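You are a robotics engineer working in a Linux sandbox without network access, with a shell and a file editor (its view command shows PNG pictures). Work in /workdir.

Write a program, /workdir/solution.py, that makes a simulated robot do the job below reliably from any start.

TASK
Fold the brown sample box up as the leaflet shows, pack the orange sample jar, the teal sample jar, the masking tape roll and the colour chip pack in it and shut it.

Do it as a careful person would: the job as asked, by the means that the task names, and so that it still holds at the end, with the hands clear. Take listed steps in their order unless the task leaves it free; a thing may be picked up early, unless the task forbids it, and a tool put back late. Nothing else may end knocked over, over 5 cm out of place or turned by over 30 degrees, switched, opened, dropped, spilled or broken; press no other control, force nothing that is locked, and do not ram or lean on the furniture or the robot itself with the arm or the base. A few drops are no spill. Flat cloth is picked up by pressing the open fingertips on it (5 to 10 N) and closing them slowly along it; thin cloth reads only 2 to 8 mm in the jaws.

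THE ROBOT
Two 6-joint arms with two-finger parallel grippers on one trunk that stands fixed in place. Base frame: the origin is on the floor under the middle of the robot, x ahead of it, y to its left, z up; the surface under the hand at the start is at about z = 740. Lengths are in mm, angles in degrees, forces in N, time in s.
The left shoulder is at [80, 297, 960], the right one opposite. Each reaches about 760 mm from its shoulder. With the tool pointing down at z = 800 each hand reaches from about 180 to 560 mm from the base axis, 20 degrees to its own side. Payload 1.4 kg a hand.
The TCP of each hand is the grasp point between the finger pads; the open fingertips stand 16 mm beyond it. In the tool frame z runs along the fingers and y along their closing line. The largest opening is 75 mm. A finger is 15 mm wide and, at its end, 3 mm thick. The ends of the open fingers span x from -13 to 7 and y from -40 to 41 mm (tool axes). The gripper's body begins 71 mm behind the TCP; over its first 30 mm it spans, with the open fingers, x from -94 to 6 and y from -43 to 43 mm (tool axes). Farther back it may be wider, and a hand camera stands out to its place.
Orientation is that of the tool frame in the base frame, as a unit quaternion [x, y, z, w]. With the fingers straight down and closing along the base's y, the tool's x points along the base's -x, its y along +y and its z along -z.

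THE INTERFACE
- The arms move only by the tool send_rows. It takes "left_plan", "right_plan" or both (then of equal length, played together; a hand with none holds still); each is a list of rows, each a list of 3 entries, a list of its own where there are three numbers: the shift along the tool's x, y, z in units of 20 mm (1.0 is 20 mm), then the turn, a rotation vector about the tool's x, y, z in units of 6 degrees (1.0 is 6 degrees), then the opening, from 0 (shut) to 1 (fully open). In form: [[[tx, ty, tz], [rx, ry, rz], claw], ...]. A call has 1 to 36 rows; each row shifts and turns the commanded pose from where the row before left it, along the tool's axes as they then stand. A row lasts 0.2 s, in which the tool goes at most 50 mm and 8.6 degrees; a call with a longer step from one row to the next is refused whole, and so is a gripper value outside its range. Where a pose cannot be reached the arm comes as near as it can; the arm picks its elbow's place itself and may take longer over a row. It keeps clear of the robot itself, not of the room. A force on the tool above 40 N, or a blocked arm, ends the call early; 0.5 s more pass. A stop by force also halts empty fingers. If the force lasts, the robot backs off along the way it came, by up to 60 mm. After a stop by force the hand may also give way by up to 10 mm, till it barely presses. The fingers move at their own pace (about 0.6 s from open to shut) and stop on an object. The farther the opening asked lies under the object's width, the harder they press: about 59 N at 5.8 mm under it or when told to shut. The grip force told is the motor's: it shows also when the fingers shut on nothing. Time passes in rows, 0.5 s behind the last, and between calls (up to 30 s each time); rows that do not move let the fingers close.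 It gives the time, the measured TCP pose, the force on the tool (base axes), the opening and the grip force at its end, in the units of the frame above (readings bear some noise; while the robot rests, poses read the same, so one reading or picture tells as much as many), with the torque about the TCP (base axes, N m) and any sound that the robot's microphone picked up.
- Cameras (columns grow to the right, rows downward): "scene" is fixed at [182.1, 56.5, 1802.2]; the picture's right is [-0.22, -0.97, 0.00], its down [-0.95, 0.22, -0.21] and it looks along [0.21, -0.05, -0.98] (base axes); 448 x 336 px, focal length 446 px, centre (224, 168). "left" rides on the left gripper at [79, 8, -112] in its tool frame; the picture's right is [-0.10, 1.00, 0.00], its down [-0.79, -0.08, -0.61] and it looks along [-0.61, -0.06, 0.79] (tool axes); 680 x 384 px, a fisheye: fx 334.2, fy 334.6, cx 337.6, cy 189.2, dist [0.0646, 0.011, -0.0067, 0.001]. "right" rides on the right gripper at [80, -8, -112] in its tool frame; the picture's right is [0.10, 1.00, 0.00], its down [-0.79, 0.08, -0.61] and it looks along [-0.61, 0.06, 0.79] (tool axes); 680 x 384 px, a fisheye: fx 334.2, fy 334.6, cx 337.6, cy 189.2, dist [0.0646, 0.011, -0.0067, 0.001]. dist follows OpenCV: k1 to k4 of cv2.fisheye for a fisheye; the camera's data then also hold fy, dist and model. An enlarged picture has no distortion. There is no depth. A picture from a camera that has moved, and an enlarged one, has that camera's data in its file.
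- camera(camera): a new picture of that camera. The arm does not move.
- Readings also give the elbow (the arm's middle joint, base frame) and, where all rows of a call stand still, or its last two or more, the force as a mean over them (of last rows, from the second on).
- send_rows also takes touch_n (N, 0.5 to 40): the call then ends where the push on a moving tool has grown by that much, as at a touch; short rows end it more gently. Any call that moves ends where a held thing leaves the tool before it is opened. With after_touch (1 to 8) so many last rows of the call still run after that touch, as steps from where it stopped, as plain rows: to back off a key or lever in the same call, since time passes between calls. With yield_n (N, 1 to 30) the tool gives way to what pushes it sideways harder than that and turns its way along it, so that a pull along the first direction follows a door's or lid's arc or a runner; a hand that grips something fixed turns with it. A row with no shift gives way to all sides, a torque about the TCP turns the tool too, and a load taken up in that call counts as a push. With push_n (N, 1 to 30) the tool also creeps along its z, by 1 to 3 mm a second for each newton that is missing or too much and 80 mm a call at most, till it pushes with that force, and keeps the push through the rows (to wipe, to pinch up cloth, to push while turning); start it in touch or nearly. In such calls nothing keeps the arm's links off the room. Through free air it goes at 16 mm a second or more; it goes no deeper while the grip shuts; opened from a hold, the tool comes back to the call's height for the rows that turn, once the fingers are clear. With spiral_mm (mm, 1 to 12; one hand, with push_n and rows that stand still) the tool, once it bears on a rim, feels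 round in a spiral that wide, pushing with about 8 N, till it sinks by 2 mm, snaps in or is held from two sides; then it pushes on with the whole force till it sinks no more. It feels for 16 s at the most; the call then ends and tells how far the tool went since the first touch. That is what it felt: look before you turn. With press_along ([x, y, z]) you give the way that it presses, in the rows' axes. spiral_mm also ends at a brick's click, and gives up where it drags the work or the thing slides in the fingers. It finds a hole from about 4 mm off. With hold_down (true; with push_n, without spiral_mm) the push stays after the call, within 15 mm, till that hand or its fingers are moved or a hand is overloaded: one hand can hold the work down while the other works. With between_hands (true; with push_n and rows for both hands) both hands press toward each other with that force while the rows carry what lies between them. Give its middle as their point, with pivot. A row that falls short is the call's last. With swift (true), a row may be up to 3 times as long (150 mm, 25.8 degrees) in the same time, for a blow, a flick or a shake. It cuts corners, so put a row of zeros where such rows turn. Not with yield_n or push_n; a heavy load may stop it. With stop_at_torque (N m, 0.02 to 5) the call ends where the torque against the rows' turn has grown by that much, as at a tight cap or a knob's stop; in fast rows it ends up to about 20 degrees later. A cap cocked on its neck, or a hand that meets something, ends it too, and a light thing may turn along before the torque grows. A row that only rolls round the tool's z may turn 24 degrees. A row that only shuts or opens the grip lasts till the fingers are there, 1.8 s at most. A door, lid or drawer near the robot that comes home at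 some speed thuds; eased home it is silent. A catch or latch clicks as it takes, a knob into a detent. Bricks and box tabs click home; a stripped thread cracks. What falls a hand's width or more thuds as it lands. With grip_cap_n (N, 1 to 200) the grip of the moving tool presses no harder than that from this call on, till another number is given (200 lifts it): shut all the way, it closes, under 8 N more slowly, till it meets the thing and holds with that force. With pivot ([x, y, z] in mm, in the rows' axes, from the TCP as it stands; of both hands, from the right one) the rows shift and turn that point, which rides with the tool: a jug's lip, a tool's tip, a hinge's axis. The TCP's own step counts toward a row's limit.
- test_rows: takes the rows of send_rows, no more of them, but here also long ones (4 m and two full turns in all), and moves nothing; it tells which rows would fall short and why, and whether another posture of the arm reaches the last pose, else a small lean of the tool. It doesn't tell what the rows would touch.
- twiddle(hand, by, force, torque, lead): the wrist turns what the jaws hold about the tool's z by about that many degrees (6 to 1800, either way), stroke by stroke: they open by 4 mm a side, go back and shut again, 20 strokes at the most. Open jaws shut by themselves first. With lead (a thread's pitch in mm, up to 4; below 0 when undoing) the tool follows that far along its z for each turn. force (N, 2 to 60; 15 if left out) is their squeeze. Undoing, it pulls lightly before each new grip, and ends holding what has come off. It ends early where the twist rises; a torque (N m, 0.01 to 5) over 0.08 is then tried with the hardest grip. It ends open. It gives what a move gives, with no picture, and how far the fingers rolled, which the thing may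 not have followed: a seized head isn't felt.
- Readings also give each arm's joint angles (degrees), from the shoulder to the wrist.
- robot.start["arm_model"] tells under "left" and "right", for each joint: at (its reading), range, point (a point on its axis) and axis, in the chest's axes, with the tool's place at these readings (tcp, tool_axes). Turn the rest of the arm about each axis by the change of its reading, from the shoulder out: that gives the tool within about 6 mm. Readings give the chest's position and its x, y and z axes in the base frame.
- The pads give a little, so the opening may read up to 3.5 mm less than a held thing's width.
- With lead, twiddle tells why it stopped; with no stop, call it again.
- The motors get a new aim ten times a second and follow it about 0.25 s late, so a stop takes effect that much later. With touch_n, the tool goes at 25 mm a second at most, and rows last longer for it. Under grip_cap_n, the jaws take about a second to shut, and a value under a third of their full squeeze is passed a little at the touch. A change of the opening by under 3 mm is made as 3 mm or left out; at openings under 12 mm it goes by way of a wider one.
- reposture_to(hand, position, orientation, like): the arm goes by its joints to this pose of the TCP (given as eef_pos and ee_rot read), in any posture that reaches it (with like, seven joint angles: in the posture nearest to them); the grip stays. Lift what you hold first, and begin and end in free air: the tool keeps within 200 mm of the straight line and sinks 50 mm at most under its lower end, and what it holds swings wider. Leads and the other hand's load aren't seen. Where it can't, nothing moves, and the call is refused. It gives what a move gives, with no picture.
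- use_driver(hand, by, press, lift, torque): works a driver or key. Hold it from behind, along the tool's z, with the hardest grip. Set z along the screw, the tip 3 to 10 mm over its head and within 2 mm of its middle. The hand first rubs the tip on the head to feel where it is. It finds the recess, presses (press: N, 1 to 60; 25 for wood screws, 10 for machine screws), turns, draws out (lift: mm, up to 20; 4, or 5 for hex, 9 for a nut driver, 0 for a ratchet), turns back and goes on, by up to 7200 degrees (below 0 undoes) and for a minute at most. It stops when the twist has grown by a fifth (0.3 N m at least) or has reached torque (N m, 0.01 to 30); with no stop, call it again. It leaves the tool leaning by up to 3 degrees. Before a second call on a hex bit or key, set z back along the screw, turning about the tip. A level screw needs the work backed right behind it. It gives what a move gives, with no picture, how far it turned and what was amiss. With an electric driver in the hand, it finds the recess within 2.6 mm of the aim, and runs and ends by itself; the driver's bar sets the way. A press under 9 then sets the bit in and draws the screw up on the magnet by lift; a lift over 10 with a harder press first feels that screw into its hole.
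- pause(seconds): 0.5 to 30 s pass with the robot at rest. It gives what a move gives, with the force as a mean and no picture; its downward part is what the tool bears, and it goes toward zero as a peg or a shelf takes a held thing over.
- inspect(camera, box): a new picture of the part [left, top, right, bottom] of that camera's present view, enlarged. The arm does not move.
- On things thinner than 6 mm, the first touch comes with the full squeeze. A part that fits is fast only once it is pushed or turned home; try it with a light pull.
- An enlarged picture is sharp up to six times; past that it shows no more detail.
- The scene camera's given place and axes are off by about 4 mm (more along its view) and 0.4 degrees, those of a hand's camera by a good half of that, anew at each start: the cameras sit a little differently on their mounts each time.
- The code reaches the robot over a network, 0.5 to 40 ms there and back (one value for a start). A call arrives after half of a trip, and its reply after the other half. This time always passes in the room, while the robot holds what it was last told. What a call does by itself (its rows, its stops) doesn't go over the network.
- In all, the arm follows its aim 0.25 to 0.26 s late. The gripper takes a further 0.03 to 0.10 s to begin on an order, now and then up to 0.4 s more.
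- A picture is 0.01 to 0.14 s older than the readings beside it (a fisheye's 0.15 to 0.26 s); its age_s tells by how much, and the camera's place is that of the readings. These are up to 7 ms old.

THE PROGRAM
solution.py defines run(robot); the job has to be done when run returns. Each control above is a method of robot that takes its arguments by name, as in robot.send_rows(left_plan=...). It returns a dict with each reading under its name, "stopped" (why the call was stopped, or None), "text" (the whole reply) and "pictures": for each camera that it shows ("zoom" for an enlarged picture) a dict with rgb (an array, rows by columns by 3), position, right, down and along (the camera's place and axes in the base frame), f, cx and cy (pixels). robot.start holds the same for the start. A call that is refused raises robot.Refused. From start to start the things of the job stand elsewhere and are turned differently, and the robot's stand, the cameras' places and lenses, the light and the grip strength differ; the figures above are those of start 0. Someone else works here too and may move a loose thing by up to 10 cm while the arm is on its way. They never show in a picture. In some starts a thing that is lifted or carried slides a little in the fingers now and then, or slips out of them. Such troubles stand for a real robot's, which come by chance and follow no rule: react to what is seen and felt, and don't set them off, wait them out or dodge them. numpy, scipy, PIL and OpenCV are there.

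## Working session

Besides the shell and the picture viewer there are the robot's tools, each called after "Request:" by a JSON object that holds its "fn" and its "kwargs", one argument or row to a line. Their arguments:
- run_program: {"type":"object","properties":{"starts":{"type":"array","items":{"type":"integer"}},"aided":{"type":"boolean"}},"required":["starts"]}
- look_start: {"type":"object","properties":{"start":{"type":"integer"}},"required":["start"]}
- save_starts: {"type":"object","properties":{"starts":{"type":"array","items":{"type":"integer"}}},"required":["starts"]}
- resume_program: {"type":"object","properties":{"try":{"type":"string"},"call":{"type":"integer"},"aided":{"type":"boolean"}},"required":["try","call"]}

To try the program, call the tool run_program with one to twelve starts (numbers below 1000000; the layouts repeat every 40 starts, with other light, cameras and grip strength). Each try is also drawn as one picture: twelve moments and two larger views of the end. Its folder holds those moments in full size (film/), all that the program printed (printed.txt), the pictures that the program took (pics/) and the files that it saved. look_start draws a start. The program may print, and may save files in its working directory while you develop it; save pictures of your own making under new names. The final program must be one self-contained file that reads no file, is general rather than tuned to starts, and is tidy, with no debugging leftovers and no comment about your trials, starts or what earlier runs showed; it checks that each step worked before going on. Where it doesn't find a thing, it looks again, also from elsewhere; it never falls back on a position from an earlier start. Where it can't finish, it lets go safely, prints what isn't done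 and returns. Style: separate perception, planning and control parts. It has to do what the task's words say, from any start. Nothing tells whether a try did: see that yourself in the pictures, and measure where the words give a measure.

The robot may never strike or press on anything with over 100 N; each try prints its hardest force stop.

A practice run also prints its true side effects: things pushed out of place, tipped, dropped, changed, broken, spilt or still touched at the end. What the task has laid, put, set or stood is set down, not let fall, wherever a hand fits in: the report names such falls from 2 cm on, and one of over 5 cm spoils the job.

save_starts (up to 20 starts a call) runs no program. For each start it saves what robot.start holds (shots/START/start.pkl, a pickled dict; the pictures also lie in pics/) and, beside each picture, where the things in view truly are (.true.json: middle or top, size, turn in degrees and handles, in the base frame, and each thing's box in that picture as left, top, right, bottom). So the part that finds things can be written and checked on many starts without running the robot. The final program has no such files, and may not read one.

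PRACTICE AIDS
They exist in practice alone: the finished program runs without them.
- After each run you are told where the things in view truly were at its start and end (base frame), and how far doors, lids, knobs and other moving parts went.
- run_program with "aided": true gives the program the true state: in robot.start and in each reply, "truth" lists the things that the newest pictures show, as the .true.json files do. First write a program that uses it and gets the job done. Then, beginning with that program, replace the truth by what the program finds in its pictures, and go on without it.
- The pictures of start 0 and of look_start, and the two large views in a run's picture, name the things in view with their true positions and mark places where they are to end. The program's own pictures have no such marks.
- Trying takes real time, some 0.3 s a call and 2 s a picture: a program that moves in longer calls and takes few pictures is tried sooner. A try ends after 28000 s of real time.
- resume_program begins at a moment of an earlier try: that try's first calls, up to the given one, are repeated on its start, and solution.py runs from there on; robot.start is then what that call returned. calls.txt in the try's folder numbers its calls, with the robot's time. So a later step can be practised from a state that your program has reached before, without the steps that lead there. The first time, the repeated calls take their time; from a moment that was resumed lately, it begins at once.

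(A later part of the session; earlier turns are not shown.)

```bash
cd /workdir && cat fin/e_planning.py
```

```text
# ---------------------------------------------------------------- planning: the hand's way through the room

PARK = {'left': pose([270, 450, 1000], rot(Y, -15) @ DOWN), 'right': pose([250, -520, 1020], rot(Y, -15) @ DOWN)}


def outward(hand, point):
    """Level direction from an arm's shoulder to a point."""
    return unit([point[0] - 60, point[1] - 300 * SIDE[hand], 0])


def leant(hand, T, lean):
    """The pose with its fingers pointing farther away from the shoulder, their tips kept."""
    tip = apply(T, [0, 0, TIP])
    return about(tip, np.cross(outward(hand, tip), Z), lean) @ T


def eased(hand, T):
    """The pose, leant as far as reaching it takes."""
    return next((leant(hand, T, lean) for lean in range(0, 50, 2) if solve_arm(hand, leant(hand, T, lean))[1] > 2), T)


def route(arm, box, T, jaws):
    """A move through free air to a pose, high enough to pass the box."""
    hand, A = arm.hand, arm.goal.T
    for clear in (90, 140, 190, 240, 290):
        up, over = (eased(hand, pose([*P[:2, 3], max(P[2, 3], TABLE + TIP + clear)], P[:3, :3])) for P in (A, T))
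        first, last = joints(hand, up), joints(hand, over)
        across = []
        for s in np.linspace(0, 1, int(abs(last - first).max() / 8) + 3)[1:]:
            across.append(chain(hand, (1 - s) * first + s * last))
            across[-1][2, 3] = max(across[-1][2, 3], (1 - s) * up[2, 3] + s * over[2, 3])
        if box.clearance(np.array([hand_points(P, OPEN) for P in across])) > 12:
            break
    steps = [Step(up, dwell=int(up[2, 3] > A[2, 3] + 5))] + [Step(P, jaws) for P in across]
    steps[-1].dwell = 1
    return Move(*steps, Step(eased(hand, T), dwell=1), stride=35, turn=8)


class Plan:
    """Moves of one hand that begin in free air, and some kept for later.

    `touches` are the panels that it is meant to meet, `outcome` the angles at which it should leave creases.
    """

    def __init__(self, hand, box, moves, touches=(), cost=0.0, outcome=(), things=(), later=()):
        self.hand, self.moves, self.later, self.cost = hand, moves, later, cost
        self.steps = [step for move in (*moves, *later) for step in move.steps]
        self.poses = np.array([step.T for step in self.steps])
        self.box, self.touches, self.outcome, self.things = box, touches, dict(outcome), things

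    def swept(self):
        """Points on the hand all along the moves."""
        points, width = [], OPEN
        for move in self.moves:
            for step in move.steps:
                width = width if step.jaws is None else step.jaws
                points.append(hand_points(step.T, width))
            width = width if move.jaws is None else move.jaws
        return np.concatenate(points)

    def shortfall(self):
        """How much nearer than is safe the hand comes to other panels and things."""
        return max(0, 3 - self.box.clearance(self.swept, self.touches), *(3 - thing.clearance(self.swept) for thing in self.things))

    def footprint(self):
        """Points round the part of the table that the hand comes down to."""
        low = np.r_[self.swept[self.swept[:, 2] < TABLE + 15], [self.box.at(0, 0)]]
        return low[np.unique([np.argmax(low @ [cos(way), sin(way), 0]) for way in range(0, 360, 45)])]

    def shift(self, D):
        self.box = self.box.changed(D @ self.box.B)
        for step in self.steps:
            step.T = D @ step.T

    def room(self, offset, shifts=np.eye(4)):
        """Room that the arm has along the plan, also if the box stood shifted."""
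        poses = shifts[..., None, :, :] @ self.poses
        aims = poses + np.array([pose(2.5 * step.wrench[:3]) - np.eye(4) for step in self.steps])
        return np.minimum(room(self.hand, poses, offset), (body_clearance(aims) - 8) / 2).min(-1)

    def rating(self, offset, shifts=np.eye(4)):
        free = self.room(offset, shifts)
        return np.where(free > 0, np.minimum(free, 12), 3 * free - 20) - self.cost - 2 * self.shortfall


def look_pose(arm, box, target, turn, heights):
    """A pose in which a hand's camera sees a point between the fingers, or None if there is none with that turn."""
    hand, mount, (yaw, pitch, roll) = arm.hand, arm.calibration.mount, turn
    for height, lean in itertools.product(heights, (0, 12, 24, 36, -12)):
        R = rot(Z, bearing(*outward(hand, target)[:2])) @ rot(Y, -lean) @ rot(Z, yaw) @ DOWN @ rot(X, roll) @ rot(Y, pitch)
        ray, eye = R @ [-sin(27), 0, cos(27)], R @ (mount[:3, 3] - TIP * Z)
        T = tip_pose(target - eye + ray * (TABLE + height + eye[2] - target[2]) / min(ray[2], -0.3), R)
        if arm.room(T) > 6 and (T @ mount)[0, 3] > PLATFORM and box.clearance(hand_points(T, OPEN)) > 25:
            return T
    return None


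def plan_looks(arm, box, other, loose=(), turns=None, heights=(100, 160, 220)):
    """Poses from which a hand's camera measures the box well, best first."""
    hand, view, prior = arm.hand, copy.copy(arm.view), foreknowledge(loose, ADRIFT if turns else LEVEL)
    poses = box.poses()
    middle = lambda name: apply(poses[name], [*np.mean(PANELS[name][3], 0), 0])
    targets = [middle(name) for name in ('base', 'back', loose[0] if loose else 'front')]
    weights = np.array([1, 1, 1, 3, 3, 3] + [0.5 * (name in loose) for name in HINGES])
    found = []
    for target, turn in itertools.product(targets, turns or itertools.product((-90, -45, 0, 45, 90), (-20, 0, 22), (0,))):
        T = look_pose(arm, box, target, turn, heights)
        if T is None or gap(T, other.goal.T)[0] < 260:
            continue
        view.T = T @ arm.calibration.mount
        J = Marks(view, box, every=3).jacobian()
        doubt = np.sqrt(weights @ np.diag(np.linalg.inv(2 * J.T @ J + prior)))
        found.append((doubt + 0.001 * abs(joints(hand, T) - joints(hand, arm.goal.T)).max(), T))
    return [T for _, T in sorted(found, key=lambda entry: entry[0])]


def rate_places(box, table, tasks, arms, shifts):
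    """How well the arms could do all of some tasks, each a list of plans, if the box were shifted in given ways."""
    rating = np.full(len(shifts), 12.0)
    for plans in tasks:
        low = moved(plans[0].footprint(), shifts)
        pressed = moved(np.array([box.at(0, 0)] + [step.presses for step in plans[0].steps if step.presses is not None]), shifts)
        trespass = np.max([table.edge + 20 - pressed[..., 0].min(1), 12 - abs(low[..., 0].min(1) - table.edge),
                           table.trespass(low)], 0).clip(0)
        rating = np.minimum(rating, np.max([plan.rating(arms[plan.hand].calibration.offset, shifts) for plan in plans], 0) - trespass / 2)
    return rating


def choose_place(box, table, now, soon, arms, turnable):
    """A better place for the box if the tasks to be done now call for one, with an eye to those that come soon."""
    def trespass(shifts):
        corners = box.corners()
        low = corners[corners[:, 2] < TABLE + 45]
        return np.max([table.edge + 3 - moved(corners[:4], shifts)[..., 0].min(1), table.right + 10 - moved(corners, shifts)[..., 1].min(1),
                       table.trespass(moved(np.r_[low, (low + np.roll(low, 1, 0)) / 2], shifts))], 0).clip(0)

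    now, stay = [list(plans) for plans in now], np.eye(4)[None]
    present = (rate_places(box, table, now, arms, stay) - trespass(stay) / 2)[0]
    if present > 7:
        return None
    turns = np.arange(-30, 31, 5) if turnable else box.place[2:]
    places = np.array(list(itertools.product(np.arange(300, 540, 10), np.arange(-340, -40, 10), turns)))
    shifts = np.array([box_pose(*place) for place in places]) @ inv(box.B)
    outside = trespass(shifts)
    places, shifts, outside = (column[outside < outside.min() + 10] for column in (places, shifts, outside))
    rating = rate_places(box, table, now, arms, shifts) - outside / 2
    outlook = rate_places(box, table, [list(plans) for plans in soon], arms, shifts).clip(-30, 9)
    best = np.argmax(rating + 0.3 * outlook - abs(places - box.place) @ [0.01, 0.01, 0.03])
    return box_pose(*places[best]) if rating[best] > present + 3 else None


def plan_drag(box, B):
    """Both fingertips press on the base and slide the box over the table; that cannot turn it."""
    shift, press = B[:3, 3] - box.B[:3, 3], 14
    slide = 0.62 * press * shift / (np.linalg.norm(shift) + 3)
    for spot, yaw, lean in itertools.product(((0, 0), (-25, -25), (-25, 25)), (0, 90, 180, -90), (0, 20)):
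        point = box.at(*spot, CARD / 2)
        R = box.B[:3, :3] @ rot(Z, yaw) @ DOWN
        R = max((R @ rot(Y, way * lean) for way in (1, -1)), key=lambda R: R[:, 2] @ outward('right', point))
        first, last = tip_pose(point, R), tip_pose(point + shift, R)
        pushed = lambda T, force, dwell=0: Step(T, None, force - press * Z, apply(T, TIP * Z), dwell=dwell)
        yield Plan('right', box, [
            Move(Step(pose(65 * Z) @ first, 60)),
            Move(pose(4 * Z) @ first, settle=2),
            Move(pushed(first, 0), lead=0),
            Move(pushed(first, slide), pushed(last, slide, 2), stride=12),
            Move(pushed(last, 0), last, pose(65 * Z) @ last)], ['base'], cost=lean / 5)


def grasp_pose(box, name, point, camera, lean=0):
    """Hand that comes down the face of a standing panel to take it between the pads."""
    P = box.poses()[name]
    normal = P[:3, 2]
    return tip_pose(apply(P, [*point, 0]), axes(-Z + normal * normal[2], camera * np.cross(Z, normal)) @ rot(Y, lean))


def plan_carry(box, B):
    """Takes a standing side between the pads and slides and turns the box by it."""
    for (side, su), v, camera, lean in itertools.product((('near', -1), ('far', 1)), (0, -30), (1, -1), (0, 15, -15)):
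        if box.angles[side] > 60:
            T = grasp_pose(box, side, (su * 124, v), camera, lean)
            way = [blend(box.B, B, s) @ inv(box.B) @ T for s in (0.25, 0.5, 0.75, 1)]
            yield Plan('right', box, [
                Move(Step(T @ pose(-45 * Z), 36)), Move(T, settle=2, jaws=0),
                Move(*way, stride=12, turn=3, settle=2, jaws=36), Move(way[-1] @ pose(-45 * Z))],
                branch(side), abs(lean) / 5 + abs(v) / 30)


# ---------------------------------------------------------------- planning: folds

class Section:
    """Finger poses in a cut across a level crease: a runs inward from it, roll leans the hand inward."""

    def __init__(self, box, name, along, camera, pitch=0):
        self.c, self.k = box.crease(name, along)
        self.n = np.cross(self.k, Z)
        _, point, axis, outline = PANELS[name]
        self.length = ((np.array(outline) - point) @ np.cross(Z, axis)[:2]).max()
        self.R = rot(self.n, pitch) @ axes(-Z, camera * self.k)
        self.inner = np.sign(self.R[:, 1] @ self.n)

    def spot(self, a, z=0.0):
        return self.c + a * self.n + (CARD / 2 + z) * Z

    def hand(self, tip, roll, width):
        """The pose with the inner fingertip at a point; for the outer one, give a negative width."""
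        return tip_pose(tip, rot(self.k, roll) @ self.R, self.inner * width / 2)

    def stand(self, a, roll, width, z=0.0):
        return self.hand(self.spot(a, z), roll, width)

    def on_panel(self, angle, radius, off=0.0):
        return self.c + rot(self.k, angle) @ (off * Z - radius * self.n)

    def edge(self, angle):
        return self.length * cos(angle), self.length * sin(angle)


def sections(box, name):
    """The cuts at which the right hand may take a panel, each with its cost."""
    along = -238 if 'wing' in name else 0 if name in ('near', 'far') else -15
    for camera, pitch in itertools.product((1, -1), (0, 10, -10)):
        yield Section(box, name, along, camera, pitch), abs(pitch) / 2


def pinch(cut, angle, roll, press, moment):
    """One fingertip sits in the crease, the other takes the panel's edge, and the hand rolls inward."""
    lean, flat = -2.8, angle < 8
    reach, height = cut.edge(angle)
    wide, width = min(OPEN, reach + 15), cut.edge(angle - lean)[0] - 4.5
    at = cut.spot(-10 if angle < 4 else 3)
    jaws = lambda r: width - 3.2 * flat * (int(r > 5) + int(r > 22))
    return width, [
        Move(Step(cut.stand(9, lean, wide, height + 22), wide)),
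        Move(cut.stand(9, lean, wide, 3), stride=12, settle=1.5),
        Move(Step(cut.stand(9, lean, wide), None, -18 * Z, at, dwell=1), lead=0),
        Move(Step(cut.stand(-1, lean, width + 2), None, -18 * Z + 2 * cut.n, at), lead=0, jaws=width, jerky=True),
        Move(*(Step(cut.stand(-2.5, r, width + 2), jaws(r), -press * Z + 3 * cut.n, cut.spot(-2.5), cut.k * moment * min(1, r / 23))
               for r in np.linspace(0, roll, 7)[1:]), turn=4, lead=0.7)]


def plan_crease(box, name):
    """Gives a flat panel its first bend."""
    for (cut, cost), roll in itertools.product(sections(box, name), (41, 35)):
        width, moves = pinch(cut, box.angles[name], roll, 18, 350)
        moves[-1].wait = 4
        moves.append(Move(Step(cut.stand(-2.5, 0.7 * roll, width + 16), width + 16, -5 * Z, cut.spot(-2.5), dwell=2),
                          cut.stand(5.5, 0.5 * roll, width + 24, 12), Step(cut.stand(7, 0, OPEN, 50), OPEN), turn=4))
        yield Plan('right', box, moves, branch(name) + lineage(name)[1:2], cost + (41 - roll), {name: rest_angle(roll + 2)})


def sprung_back(box, name, held):
    """The angles after a panel was held over; far over, a side's ears are bent back by the blank."""
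    return {name: rest_angle(held) - 2, **{ear: min(box.angles[ear], 135 - held) for ear in branch(name) if ear in EARS}}


def plan_stand(box, name, held):
    """Closes a pinch on a bent panel into a clamp, and holds it over toward an angle."""
    angle, moment = box.angles[name], 300
    for (cut, cost), last in itertools.product(sections(box, name), {held - 90, min(held - 90, 42), min(held - 90, 28)}):
        roll = min(25, last)
        width, moves = pinch(cut, angle, roll, 16, moment)
        depth = cut.edge(angle + 2.5)[1]
        steps = [Step(cut.stand(-2.5, roll, width + 2), width, -4 * Z, cut.spot(-2.5), cut.k * moment)]
        for w in (35, 22, 12, 3):
            turned = roll + bearing(w, depth) + np.degrees(np.arcsin(CARD / np.hypot(w, depth)))
            radius = cut.length - np.sqrt(w * w + depth * depth - CARD ** 2)
            steps.append(Step(cut.hand(cut.on_panel(turned, radius, CARD / 2), roll, w), 0, -3 * Z, cut.c, cut.k * moment))
        steps[-1].dwell = 3
        clamp = lambda r, out=0: cut.hand(cut.on_panel(90 + r, radius + out), r, 0)
        rest = max(rest_angle(90 + last) - 90, -8)
        moves += [Move(*steps, stride=30),
                  Move(*(Step(clamp(r), 0, -4 * Z, cut.c, cut.k * moment) for r in np.linspace(roll, last, 4)[1:]), wait=10),
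                  Move(*(Step(clamp(r), 0, -2 * Z, cut.c) for r in np.linspace(last, rest, 5)[1:]), jaws=50),
                  Move(clamp(rest, 45))]
        short = held - 90 - last
        yield Plan('right', box, moves, branch(name) + lineage(name)[1:2], cost + 4 * (short > 0) + short / 10, sprung_back(box, name, 90 + last))


def plan_overfold(box, name, held):
    """One fingertip pins the parent while the other pushes the standing panel over toward it."""
    press = 24
    for (cut, cost), roll in itertools.product(sections(box, name), (41, 36, 30)):
        a = min(58, cut.length + 8, 70 - cut.edge(box.angles[name])[0])
        pin, radius = cut.spot(a), a * sin(roll) / sin(135 - roll)

        def touch(angle):
            d = cut.on_panel(angle, radius, 1) - pin
            return bearing(-d @ cut.n, d[2]), np.linalg.norm(d)

        last = touch(135)[1] - 3
        moves = [
            Move(Step(cut.stand(a, 3, OPEN, cut.length + 8), OPEN)),
            Move(cut.stand(a, 3, OPEN, 3), stride=15, settle=1.5),
            Move(Step(cut.stand(a, 3, OPEN), None, -press * Z, pin), lead=0),
            Move(*(Step(cut.stand(a, r, OPEN), None, -press * Z + 7 * r / roll * cut.n, pin, cut.k * 4 * r)
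                   for r in np.linspace(3, roll, 4)[1:]), turn=4, lead=0.7),
            Move(*(Step(cut.stand(a, roll, w - 2), w, -press * Z + 9 * cut.n, pin, cut.k * 150)
                   for w in np.linspace(OPEN, last, int((OPEN - last) / 3.5) + 1)[1:]))]
        for r, w in (touch(angle) for angle in np.linspace(135, held, 3)[1:]):
            moves.append(Move(Step(cut.stand(a, r, w), w - 3, -(press + 4) * Z + 9 * cut.n, cut.spot(radius + 5), dwell=2), turn=2))
        moves[-1].wait = 10
        moves.append(Move(*(Step(cut.stand(a, r, w), w, -press * Z, pin) for r, w in ((roll, last + 4), (30, 52), (25, 62), (20, OPEN))),
                          Step(cut.stand(a, 5, OPEN), OPEN, -10 * Z, pin), cut.stand(a, 3, OPEN, 5), cut.stand(a, 3, OPEN, 70)))
        yield Plan('right', box, moves, branch(name) + lineage(name)[1:2], cost + (41 - roll) / 2, sprung_back(box, name, held))


def plan_ear(box, name, held):
    """Clamps an ear from above and twists it round its crease, then sets its side upright again."""
    side, start, press = PANELS[name][0], box.angles[name], 7
    su, sv = np.sign(np.mean(PANELS[name][3], 0))
    c, k = box.crease(name)
    middle = box.at(su * 85, sv * 30)
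    for camera, lean, ahead in itertools.product((1, -1), (0, 12, -12), (0, 10, 20)):
        T = grasp_pose(box, name, (su * 124, sv * 120), camera, lean)
        if T[:3, 0] @ (T[:3, 3] - c) > 0:
            T = grasp_pose(box, name, (su * 124, sv * 130), camera, lean)
        turned = lambda angle, tilt=min(box.angles[side], 87): box.carried(name, T, **{name: angle, side: tilt})
        first, rest = start + ahead, rest_angle(held)
        yield Plan('right', box, [
            Move(Step(turned(first, box.angles[side]) @ pose([0, 0, -40]), 36 + ahead)),
            Move(turned(first, box.angles[side]), settle=1, jaws=0),
            Move(*(Step(turned(a), 0, -press * Z, middle, k * 90 * (a > first)) for a in np.linspace(first, held, 18)),
                 turn=8, wait=10),
            Move(*(Step(turned(a), 0, -press * Z * (a > rest + 5), middle) for a in np.linspace(held, rest, 6)[1:]), turn=8),
            Move(Step(turned(rest, 95), 0, -5 * Z, dwell=2), jaws=36),
            Move(turned(rest, 92) @ pose([0, 0, -45]))], [name, side], abs(lean) / 4 + ahead / 8, {name: rest - 2})


def plan_pin(box):
    """The shut right hand presses the base to the table."""
    spot = box.at(-20, -58, CARD / 2)
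    for lean in (0, 12):
        R = box.B[:3, :3] @ rot(X, 10) @ rot(Y, -lean) @ DOWN
        yield Plan('right', box, [
            Move(Step(tip_pose(spot + 65 * Z, R), 0)),
            Move(tip_pose(spot + 3 * Z, R), settle=1.5),
            Move(Step(tip_pose(spot, R), 0, -25 * Z, spot), lead=0)], ['base'], lean / 4)


def plan_raise_front(box):
    """The left hand's lower finger slips under the tongue and swings it up about the front crease."""
    for pitch in (10, 0, 20):
        cut = Section(box, 'front', 0, -1, pitch)

        def under(a, z, inward=0, up=0):
            return Step(cut.hand(cut.spot(a, z), -45, -45), 45, inward * cut.n + up * Z, cut.spot(a, z))

        def arc(angle, force=4.5):
            radius = np.interp(angle, (5, 40), (96, 88))
            return under(-radius * cos(angle), radius * sin(angle), force * sin(angle) + cos(angle), force * cos(angle))

        yield Plan('left', box, [
            Move(under(-122, 40)),
            Move(under(-122, 3), settle=1.5),
            Move(under(-97, 3, 1), stride=10),
            Move(*map(arc, (8, 16, 25, 35, 45, 55, 65, 75, 85, 95, 103)), stride=12, wait=8),
            Move(arc(85, 0), arc(70, 0), arc(55, 0), under(-95, 85), under(-115, 95), stride=15)],
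            branch('front'), abs(pitch - 10) / 5, {'front': 50})


DOUBLED = {'front': 90, 'inner': 180, 'near': 90, 'far': 90, **dict.fromkeys(EARS[:2], 90)}


def front_cuts(box):
    for along, pitch in ((0, 25), (0, 20), (-15, 30), (-25, 35)):
        yield Section(box, 'front', along, -1, pitch), abs(pitch - 25) / 3


def astride(cut, a, z, roll, width, inward=0, up=0):
    """A step of the left hand over the front wall, given by its inner fingertip."""
    return Step(cut.hand(cut.spot(a, z), roll, width), width, inward * cut.n + up * Z, cut.spot(a, z))


def plan_roll_over(box):
    """The outer finger stands the front wall up while the inner one rolls the top and the inner wall over the ears.

    Wedged on the ridge, the hand bends the narrow top fully; then it closes the wall and strokes the tabs into their slots.
    """
    for cut, cost in front_cuts(box):
        move = lambda *points, **options: Move(*(astride(cut, *point) for point in points), stride=8, turn=4, **options)
        yield Plan('left', box, [
            Move(astride(cut, -85, 120, -45, 40)), Move(astride(cut, -70, 55, -45, 40), settle=1.5),
            move((-43, 55, -45, 40, 1), (-8, 64, -45, 40, 4), (4, 68, -45, 40, 9, -5)),
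            move((14, 64, -36, 34, 9, -12)), move((18, 54, -29, 24, 5, -12)), move((20, 42, -27, 24, 4, -14)),
            *(move((21, 30, -27, 24, 4, -press), lead=0, wait=wait) for press, wait in ((18, 0), (22, 0), (26, 8))),
            move((21, 28, -20, 25, 2, -6), (22, 26, 0, 25)), move((14, 24, 0, 16)), move((8.5, 22, 0, 9.2, 0, -2), wait=1),
            *(move((8.5, 18, 0, 9.2, 0, -press), lead=0) for press in (9, 15, 21, 0)),
            move((15, 20, 0, 26), lead=0), Move(astride(cut, 17, 72, 0, 26), astride(cut, -15, 90, -5, 26))],
            branch('front') + ['base', *EARS[:2]], cost, DOUBLED)


def plan_lock(box):
    """The shut right hand presses on top of the doubled wall until its tabs click into the base."""
    ridge = box.at(0, 81.5, 56)
    for camera, yaw, roll in itertools.product((90, -90), (0, 25, -25), (0, 12, 24)):
        T = tip_pose(ridge, box.B[:3, :3] @ rot(Y, -roll) @ rot(Z, camera + yaw) @ DOWN)
        yield Plan('right', box, [
            Move(Step(pose(45 * Z) @ T, 0)), Move(pose(4 * Z) @ T, settle=1),
            *(Move(Step(T, 0, -force * Z, ridge), lead=0) for force in (14, 22, 29, 35)),
            Move(T, pose(45 * Z) @ T)], branch('front') + list(EARS[:2]), abs(yaw) / 10 + roll / 10, DOUBLED)


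# ---------------------------------------------------------------- planning: the lid

AJAR = 22


def plan_hold(box):
    """The left hand clamps the front wall and keeps the box on the table."""
    for cut, cost in front_cuts(box):
        T = cut.hand(cut.spot(3.4, 25), 0, 0)
        yield Plan('left', box, [Move(Step(T @ pose(-45 * Z), 40)), Move(T, settle=1.5, jaws=0),
                                 Move(Step(T, 0, -8 * Z), lead=0)], branch('front') + list(EARS[:2]), cost)


def plan_lift_lid(box):
    """Takes the tuck flap between the pads and swings the lid and the back wall up by it."""
    for camera, lean, top in itertools.product((1, -1), (0, 10, -10, 20, -20), (84, 76, 68)):
        T = grasp_pose(box, 'flap', (-10, -326), camera, lean)
        swung = lambda angle: box.carried('flap', T, back=angle)
        rest = rest_angle(top) - 5
        yield Plan('right', box, [
            Move(Step(T @ pose(-40 * Z), 36)), Move(T, settle=1.5, jaws=0),
            Move(*map(swung, np.linspace(box.angles['back'], top, 12)[1:]), wait=10),
            Move(*map(swung, np.linspace(top, rest, 5)[1:]), jaws=36), Move(swung(rest) @ pose(-40 * Z))],
            branch('back'), abs(lean) / 10 + (84 - top) / 3, {'back': rest})


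def plan_push_lid(box):
    """The shut right hand pushes the lid from behind, till the back wall stands and the lid's own crease has given."""
    def behind(total, radius=135, force=0, off=0):
        P = box.changed(back=min(total, 90), lid=max(total - 90, 0)).poses()['lid']
        tip, tilt = apply(P, [0, -139.3 - radius, -3.5 - off]), np.interp(total, (70, 90, 110, 130), (55, 50, 40, 30))
        return Step(tip_pose(tip, box.B[:3, :3] @ rot(X, tilt) @ rot(Y, -pitch) @ DOWN), 0, force * P[:3, 2], tip)

    start = box.angles['back'] + box.angles['lid']
    for pitch in (20, 10, 30):
        yield Plan('right', box, [
            Move(behind(start - 3, 215, off=12)),
            Move(behind(start - 3, 175, off=4), behind(start), stride=15),
            Move(*(behind(total, force=2) for total in np.linspace(start, 122, 8)[1:]), stride=15, wait=10),
            Move(*map(behind, (110, 90, 70, 52)), behind(48, 215, off=12), stride=15)],
            branch('back'), abs(pitch - 20) / 5, {'back': 50, 'lid': 5})


def plan_backstop(box):
    """The left hand's lower fingertip stands on the table and its upper one keeps the box from sliding."""
    for pitch in (20, 10, 30):
        cut = Section(box, 'front', 0, -1, pitch)
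        foot = cut.spot(-50, -CARD)
        T = cut.hand(foot, -45, -60)
        yield Plan('left', box, [
            Move(Step(pose(40 * Z - 25 * cut.n) @ T, 60)), Move(pose(3 * Z) @ T, stride=12, settle=1.5),
            Move(Step(T, 60, -14 * Z, foot), lead=0)], branch('front'), abs(pitch - 20) / 5)


def corner(box, pitch, opening, push=1.0, back=0):
    """The open right hand astride the lid's crease: its upper tip on the lid, its lower one behind the back wall."""
    P, v = box.changed(back=90, lid=90 - opening).poses()['lid'], box.B[:3, 1]
    upper = apply(P, [0, -139.3 - 62, -CARD / 2])
    across = upper - box.at(0, -88.5, 40)
    R = (box.B[:3, :3] @ rot(X, min(bearing(across @ v, across[2]), 58))
         @ rot(Y, -pitch - np.interp(opening, (20, 70), (0, 10))) @ DOWN)
    return Step(tip_pose(upper - back * v, R, np.sign(R[:, 1] @ v) * (OPEN / 2 + 1)), OPEN, 6.1 * push * P[:3, 2], upper)


def plan_lower_lid(box):
    """Folds the lid down till the tuck flap hangs over the front wall; later it goes on in two stages and lets go."""
    behind = -86.6 - apply(inv(box.B) @ box.poses()['lid'], [[0, -139.3, 0], [0, -235, 0]])[:, 1].min()
    away = pose(30 * Z - 15 * box.B[:3, 1])
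    for pitch in (10, 20, 0):
        at = functools.partial(corner, box, pitch)
        low = at(90, 0, behind + 8)
        yield Plan('right', box, [
            Move(Step(low.T @ pose(-80 * Z), OPEN)), Move(low, stride=15),
            Move(*map(at, (90, 75, 60, 45, 32)), at(AJAR, 0.6), stride=10, settle=2)],
            branch('back') + ['near', 'far', *EARS], abs(pitch - 10) / 5, later=[
                Move(at(16), at(10, 1.3), stride=5), Move(at(5, 1.3), at(0, 1.5), stride=5, wait=10),
                Move(at(0, 0), away @ at(0).T, away @ away @ away @ at(0).T, stride=6)])


def wedge(box, v, force=0, z=60):
    """The shut left hand with its inner face upright before the tuck flap."""
    tip = box.at(0, v + 3, z)
    return Step(Section(box, 'front', 0, -1, 20).hand(tip, -20, 0), 0, -force * box.B[:3, 1], tip)


def plan_wedge(box):
    yield Plan('left', box, [Move(wedge(box, 125, z=64)), Move(wedge(box, 74, 3))], list(PANELS))


# ---------------------------------------------------------------- planning: packing

PITCHES = (0, 20, 26, 32, -10)
GENTLE = 12


def grip_cost(hand, pitch):
    return max(pitch / 15, -pitch / 7) + 2 * (hand == 'right')


def grip_pose(thing, pitch):
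    """The hand round a thing, closing across its width."""
    R = rot(Y, -pitch) @ DOWN
    return thing.T @ pose(13 * Z - R @ [-3, 0, TIP - 8], R)


def plan_pick(box, hand, thing, pitch, others):
    for turn in range(0, 360, 20 if thing.round else 180):
        T = grip_pose(thing.placed(thing.T @ pose(R=rot(Z, turn))), pitch)
        yield Plan(hand, box, [Move(Step(pose(60 * Z) @ T, thing.width + 22)), Move(T, stride=15, settle=1.5, jaws=0, grip=GENTLE),
                               Move(Step(pose(60 * Z) @ T, thing.width), stride=15)], ['base'], grip_cost(hand, pitch), things=others)


def set_down(thing, T):
    release = thing.width + 12
    return [Move(pose(75 * Z) @ T), Move(pose(3 * Z) @ T, stride=15, settle=1.5),
            Move(Step(T, None, -1.5 * Z), lead=0, jaws=release, grip=GENTLE), Move(Step(T, release), pose(75 * Z) @ T, stride=15)]


def plan_place(box, hand, thing, pitch, others):
    for turn in range(0, 360, 20):
        T = grip_pose(thing.placed(box.B @ pose([*thing.spot, CARD / 2], rot(Z, turn))), pitch)
        yield Plan(hand, box, set_down(thing, T), ['base'], grip_cost(hand, pitch), things=others)


# ---------------------------------------------------------------- planning: what the arms will have to reach

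def forecast_walls(box):
    up = box.changed(near=89, far=89)
    if box.angles['far'] < 60:
        return [plan_crease(box, 'far'), plan_stand(box.changed(far=18), 'far', 148)]
    return [plan_overfold(up.changed(near=78), 'near', 148), plan_crease(up, 'inner'), *forecast_ears(up)]


def forecast_ears(box):
    return [plan_raise_front(box), *(plan_ear(box, ear, 146) for ear in EARS if box.angles[ear] < 80)]


def forecast_front(box):
    return [plan_pin(box), plan_roll_over(box.changed(front=50))]


def forecast_wings(box):
    up = box.changed(**{'near wing': 88, 'far wing': 88})
    far = [plan_stand(box.changed(**{'far wing': 18}), 'far wing', 149)] * (box.angles['far wing'] < 80)
    near = [plan_crease(box, 'near wing'), plan_overfold(up.changed(**{'near wing': 78}), 'near wing', 149)] * (box.angles['near wing'] < 80)
    return [*far, *near, plan_crease(up, 'flap'), plan_stand(up.changed(flap=18), 'flap', 100)]


def forecast_lid(box):
    return [plan_hold(box), plan_lift_lid(box), plan_push_lid(box.changed(back=35))]


def forecast_closing(box):
    return [plan_backstop(box), plan_lower_lid(box), plan_wedge(box)]
```

```bash
cd /workdir && cat fin/d_control.py && cat fin/b_model.py
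```

```text
# ---------------------------------------------------------------- control

STIFFNESS = np.array([80, 80, 80, 20, 10, 10.0])
FRICTION = np.array([0.18, 1.1, 0.6, 0.55, 0.6, 0.6])
STRAIGHT = 17.0
EMPTY = 12.0


class Stopped(Failure):
    """An arm met something that it should not have."""


class Dropped(Failure):
    """A thing slipped out of the fingers."""


class Step:
    """A true tool pose, a jaw opening and the wrench that the tool is to exert there."""

    def __init__(self, T, jaws=None, force=(0, 0, 0), at=None, moment=(0, 0, 0), dwell=0):
        lever = np.zeros(3) if at is None else at - T[:3, 3]
        self.T, self.jaws, self.dwell = T, jaws, dwell
        self.presses = at if force[2] < -5 else None
        self.wrench = np.r_[force, np.cross(lever, force) + moment]


class Move:
    """Steps made in one go. Then, in this order, the arm may settle, work its jaws and wait.

    A jerky move is one in which pressing fingertips slide; if that trips the force limit, it is made once more.
    """

    def __init__(self, *steps, stride=25, turn=5, lead=1.0, settle=0, jaws=None, grip=200, wait=0, jerky=False):
        self.steps = [step if isinstance(step, Step) else Step(step) for step in steps]
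        self.stride, self.turn, self.lead, self.jerky = stride, turn, lead, jerky
        self.settle, self.jaws, self.grip, self.wait = settle, jaws, grip, wait


class Arm:
    """Turns true tool poses into rows for one soft arm: its aim leads the goal by the joints' give and friction."""

    def __init__(self, hand, start):
        self.hand = hand
        self.update(start)
        self.calibration = Calibration(hand, inv(self.read) @ View(start['pictures'][hand]).T)
        self.view = self.calibration.correct(start['pictures'][hand], OPEN)
        self.jaws, self.adrift, self.load = min(self.width, OPEN), False, None
        self.resync()

    def update(self, reply):
        get = lambda key: reply[f'{self.hand}_{key}']
        self.read = pose(get('eef_pos'), Rotation.from_quat(get('ee_rot')).as_matrix())
        self.width, self.posture = get('width'), list(get('joint angles'))

    def resync(self):
        self.aim, self.goal, self.trim = self.read, Step(self.at), np.zeros(6)

    @property
    def at(self):
        return chain(self.hand, joints(self.hand, self.read) + self.calibration.offset)

    def room(self, T):
        return room(self.hand, T, self.calibration.offset)

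    def command(self, q, wrench):
        q = q - self.calibration.offset + self.trim + np.degrees(joint_torques(self.hand, q, wrench) / STIFFNESS)
        q[2] = max(q[2], STRAIGHT)
        return chain(self.hand, np.clip(q, *LIMITS.T))

    def aims(self, move):
        aims, last = [], joints(self.hand, self.goal.T)
        for step in move.steps:
            self.jaws = self.jaws if step.jaws is None else float(np.clip(step.jaws, 0, OPEN))
            far, angle = gap(self.goal.T, step.T)
            push = np.linalg.norm(step.wrench[:3] - self.goal.wrench[:3])
            count = int(np.ceil(max(far / move.stride, angle / move.turn, push / 5, 0.1)))
            shares = np.arange(1, count + 1) / count
            if move.settle and step is move.steps[-1] and far > 12:
                shares = np.r_[shares * (far - 9), far - 6, far - 3, far] / far
            for s in shares:
                q = joints(self.hand, blend(self.goal.T, step.T, s))
                self.trim = np.clip(self.trim + 3 * (q - last), -move.lead * FRICTION, move.lead * FRICTION)
                aims.append((self.command(q, (1 - s) * self.goal.wrench + s * step.wrench), self.jaws))
                last = q
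            aims += aims[-1:] * step.dwell
            self.goal = step
        return aims

    def correction(self):
        """Aims that overcome the friction which keeps the joints short of the goal."""
        q = joints(self.hand, self.goal.T)
        error = q - joints(self.hand, self.at)
        held = joints(self.hand, self.aim) - joints(self.hand, self.read)
        way = np.sign(error)
        self.trim = np.where(abs(error) > 0.08, way * np.maximum(0.85 * FRICTION, way * held), 0.5 * held)
        return [(self.command(q, self.goal.wrench), self.jaws)] * 2

    def rows(self, aims):
        """Up to a call's worth of rows, each with its aim and the number of aims reached by then."""
        rows, last = [], self.aim
        for index, (T, jaws) in enumerate(aims):
            far, angle = gap(last, T)
            count, first = int(np.ceil(max(far / 48, angle / 8.3, 0.1))), last
            for s in np.arange(1, count + 1) / count:
                aim = blend(first, T, s)
                D, last = inv(last) @ aim, aim
                row = [(D[:3, 3] / 20).tolist(), (rotvec(D[:3, :3]) / 6).tolist(), jaws / OPEN]
                rows.append((row, aim, index + int(s == 1)))
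        return rows[:36]


class Rig:
    """Both arms, the cameras and the microphone."""

    def __init__(self, robot):
        self.robot, self.clicks = robot, 0
        self.arms = {hand: Arm(hand, robot.start) for hand in SIDE}

    def call(self, control, **arguments):
        try:
            reply = getattr(self.robot, control)(**arguments)
        except self.robot.Refused as refusal:
            for arm in self.arms.values():
                arm.goal = Step(arm.at)
            raise Stopped(f'{control} was refused: {refusal}')
        if 'left_eef_pos' in reply:
            for arm in self.arms.values():
                arm.update(reply)
        self.clicks += sum(line.count('click') for line in reply['text'].split('\n') if line.startswith('heard'))
        return reply

    def send(self, arm, aims, **options):
        """Plays aims. A stop takes both arms' aims back to where they are; a change in the grip is no reason to end."""
        other = next(other for other in self.arms.values() if other is not arm)
        while aims:
            rows, targets, done = zip(*arm.rows(aims))
            reply = self.call('send_rows', **{arm.hand + '_plan': list(rows)}, **options)
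            stopped = reply['stopped'] or ('would meet' in reply['text'] and 'it would have met the robot') or ''
            arm.adrift |= bool(stopped) or 'out of reach' in reply['text']
            eased_grip = 'held thing left' in stopped
            if arm.load and eased_grip:
                self.call('pause', seconds=2)
            dropped = arm.load and arm.width < EMPTY
            if dropped or stopped and not eased_grip:
                arm.resync()
            else:
                arm.aim = arm.read if stopped else targets[-1]
            if reply['stopped']:
                self.restore(other, keep=eased_grip or f'({other.hand} hand)' not in reply['text'])
            if dropped:
                thing, arm.load = arm.load, None
                raise Dropped(f'the {thing.name} slipped out of the fingers')
            if stopped and not eased_grip:
                raise Stopped(f'the {arm.hand} arm was stopped: {stopped}')
            row = re.search(r'stopped in row (\d+)', reply['text'])
            aims = aims[min(done[int(row[1]) - 1 if row else -1], len(aims) - 1) if stopped else done[-1]:]

    def restore(self, arm, keep):
        """After the other arm's stop, an arm that was holding the box presses again."""
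        pressing, arm.aim, arm.adrift = arm.aim, arm.read, True
        if keep and arm.goal.wrench.any():
            self.send(arm, [(blend(arm.read, pressing, 0.5), arm.jaws), (pressing, arm.jaws)])
        else:
            arm.resync()

    def make(self, arm, move):
        self.send(arm, arm.aims(move))
        for _ in range(3 if move.settle else 0):
            if gap(arm.at, arm.goal.T)[0] > move.settle:
                self.send(arm, arm.correction())
        if move.jaws is not None:
            arm.jaws, arm.load = float(move.jaws), None
            self.send(arm, [(arm.aim, arm.jaws)], grip_cap_n=move.grip)
        if move.wait:
            self.call('pause', seconds=move.wait)

    def perform(self, hand, *moves):
        for move in moves:
            try:
                self.make(self.arms[hand], move)
            except Stopped:
                if not move.jerky:
                    raise
                self.make(self.arms[hand], move)

    def anchor(self, hand):
        """In free air: gives the arm a known aim again after it fell short of one."""
        arm = self.arms[hand]
        if arm.adrift:
            T = arm.read
            self.call('reposture_to', hand=hand, position=T[:3, 3].tolist(), like=arm.posture,
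                      orientation=Rotation.from_matrix(T[:3, :3]).as_quat().tolist())
            arm.resync()
            arm.aim, arm.adrift = T, False

    def look(self, camera):
        """A view taken once the arms have come to rest, without what they hide."""
        self.call('pause', seconds=0.9)
        picture, own = self.call('camera', camera=camera)['pictures'][camera], self.arms.get(camera)
        view = own.calibration.correct(picture, own.width) if own else View(picture)
        for arm in self.arms.values():
            if arm.load:
                view.hide(apply(arm.at, [[0, 0, 8]]), 0.65 * arm.load.length)
            if arm is not own:
                elbow, wrist = linkage(arm.hand, joints(arm.hand, arm.at))[1][2:4]
                view.hide(hand_points(arm.at, arm.width), 11)
                view.hide(np.linspace(elbow, wrist, 10), 40)
        return view


# ---------------------------------------------------------------- model of the box
# The blank's frame: u across it, v toward the front wall, z = 0 in the middle of the card.
# Parts on the side of negative u, toward the robot, are called near.

CARD = 3.0


def mirrored(half):
    return half + [(-u, v) for u, v in half[::-1]]


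def build_panels():
    """name -> (parent, point on the crease, crease axis, outline)."""
    panels = {
        'base': (None, None, None, mirrored([(91.5, -86.6), (91.5, 86.6)])),
        'front': ('base', (0, 86.6), X, mirrored([(91.5, 86.6), (93.3, 93), (93.3, 139.6)])),
        'top': ('front', (0, 139.6), X, mirrored([(89.3, 139.6), (89.0, 146.4)])),
        'inner': ('top', (0, 146.4), X, mirrored([(89.0, 146.4), (86.2, 198.2)])),
        'back': ('base', (0, -86.6), -X, mirrored([(91.8, -139.3), (91.8, -86.6)])),
        'lid': ('back', (0, -139.3), -X, mirrored([(88, -302.5), (88, -139.3)])),
        'flap': ('lid', (0, -302.5), -X, mirrored([(70.8, -348.2), (82.5, -302.5)])),
    }
    side = [(91.5, -84), (145, -84), (145, 84), (91.5, 84)]
    wing = [(87.1, -296.3), (132.2, -279.3), (132.2, -197), (124, -179.7), (114.8, -164.3), (105.8, -154.5),
            (96.7, -148.3), (87.1, -146.7)]
    ear = [(95.2, 83.3), (143.3, 83.3), (143.3, 123.5), (133.4, 143.6), (95.2, 143.6)]
    for name, s in (('far', 1), ('near', -1)):
        panels[name] = ('base', (91.5 * s, 0), -s * Y, [(s * u, v) for u, v in side][::s])
        panels[name + ' wing'] = ('lid', (87.1 * s, 0), -s * Y, [(s * u, v) for u, v in wing][::s])
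        for end, t in (('front', 1), ('back', -1)):
            panels[f'{name} {end} ear'] = (name, (0, 83.3 * t), t * X, [(s * u, t * v) for u, v in ear][::s * t])
    return panels


def panel_planes(outline):
    """Outward normals and offsets of the planes that bound a panel."""
    corners = np.c_[outline, np.zeros(len(outline))]
    normals = unit(np.cross(np.roll(corners, -1, 0) - corners, Z))
    return np.r_[normals, [Z, -Z]], np.r_[(normals * corners).sum(1), CARD / 2, CARD / 2]


PANELS = build_panels()
HINGES = list(PANELS)[1:]
EARS = ('near front ear', 'far front ear', 'near back ear', 'far back ear')
PLANES = {name: panel_planes(panel[3]) for name, panel in PANELS.items()}


def lineage(name):
    """A panel and all that carry it."""
    return [name] + lineage(PANELS[name][0]) if name else []


def branch(name):
    """A panel and all that it carries."""
    return [other for other in PANELS if name in lineage(other)]


def rest_angle(held):
    """Where a crease springs back to after it was held at an angle."""
    return 0.68 * (held - 16)


def box_pose(x, y, turn):
    return pose([x, y, TABLE + CARD / 2], rot(Z, turn))


class Box:
    """Where the blank lies and how far each crease is folded. The inner wall's angle includes that of the narrow top."""

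    def __init__(self, B, angles=()):
        self.B, self.angles = B, {**dict.fromkeys(HINGES, 0.0), **dict(angles)}

    def changed(self, B=None, **angles):
        return Box(self.B if B is None else B, {**self.angles, **angles})

    @property
    def place(self):
        return self.B[0, 3], self.B[1, 3], bearing(*self.B[:2, 0])

    def at(self, u, v, z=0.0):
        return apply(self.B, [u, v, z])

    def poses(self):
        poses, top = {'base': self.B}, max(0, 0.49 * (self.angles['inner'] - 20))
        angles = {**self.angles, 'top': top, 'inner': self.angles['inner'] - top}
        for name in HINGES:
            parent, point, axis, _ = PANELS[name]
            poses[name] = poses[parent] @ about(np.array([*point, 0.0]), axis, angles[name])
        return poses

    def crease(self, name, along=0.0):
        parent, point, axis, _ = PANELS[name]
        P = self.poses()[parent]
        return apply(P, np.array([*point, 0.0]) + along * np.abs(axis)), P[:3, :3] @ axis

    def carried(self, name, T, **angles):
        """Where a pose that rides on a panel goes when creases turn to new angles."""
        return self.changed(**angles).poses()[name] @ inv(self.poses()[name]) @ T

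    def corners(self):
        return np.concatenate([apply(P, np.c_[PANELS[name][3], np.zeros(len(PANELS[name][3]))])
                               for name, P in self.poses().items()])

    def flap_tip(self):
        """The free edge of the tuck flap in the box's frame."""
        return apply(inv(self.B) @ self.poses()['flap'], [0, PANELS['flap'][3][0][1], 0])

    def is_shut(self):
        _, v, z = self.flap_tip()
        return v < 81 and z < 13

    def clearance(self, points, skip=()):
        """About how far the nearest of some points is from the card."""
        nearest = np.inf
        for name, P in self.poses().items():
            if name not in skip:
                normals, offsets = PLANES[name]
                nearest = min(nearest, (apply(inv(P), points) @ normals.T - offsets).max(-1).min())
        return nearest


class Thing:
    """A thing to be packed: its size, its spot in the box, the paints of its top, and its pose once it has been seen."""

    def __init__(self, name, length, width, height, spot, pattern):
        self.name, self.length, self.width, self.height = name, length, width, height
        self.spot, self.pattern, self.T = spot, pattern, None

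    @property
    def round(self):
        return self.length == self.width

    def placed(self, T):
        other = copy.copy(self)
        other.T = T
        return other

    def clearance(self, points):
        a, b, z = np.moveaxis(apply(inv(self.T), points), -1, 0)
        aside = np.hypot(a, b) - self.width / 2 if self.round else np.maximum(abs(a) - self.length / 2, abs(b) - self.width / 2)
        return np.maximum(aside, z - self.height).min()

    def lies_in(self, box):
        """Whether it lies in the box, out of the way of the wings and the tuck flap."""
        T = inv(box.B) @ self.T
        half = self.width / 2 if self.round else abs(T[:2, :2]) @ [self.length / 2, self.width / 2]
        return bool(np.all(T[:2, 3] - half > [-84, -82]) and np.all(T[:2, 3] + half < [84, 68]))


def things_to_pack():
    """A pattern lists paints with their weights and the rings (radii) or bars (middle, length, width) that they fill."""
    orange = [('orange', 1, (-1, 18.5)), ('orange', -1, (21, 27)), ('teal', -0.6, (21, 27))]
    teal = [('teal', 1, (-1, 18.5)), ('teal', -1, (21, 27)), ('teal', -0.6, (27, 35))]
    roll = [('cream', 1, (15, 25)), ('cream', -0.6, (-1, 11)), ('cream', -0.4, (29, 34))]
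    bars = [part for paint, middle in (('teal', -23), ('yellow', -13), ('pink', -3))
            for part in ((paint, 0.36, (middle, 7, 25)), (paint, -0.6, (17, 28, 34)), (paint, -0.3, (-32, 4, 34)))]
    return [Thing('orange sample jar', 39, 39, 30, (10, -44), orange),
            Thing('teal sample jar', 39, 39, 30, (-48, -44), teal),
            Thing('masking tape roll', 53, 53, 19, (40, 26), roll),
            Thing('colour chip pack', 64, 36, 18, (-38, 24), bars)]
```

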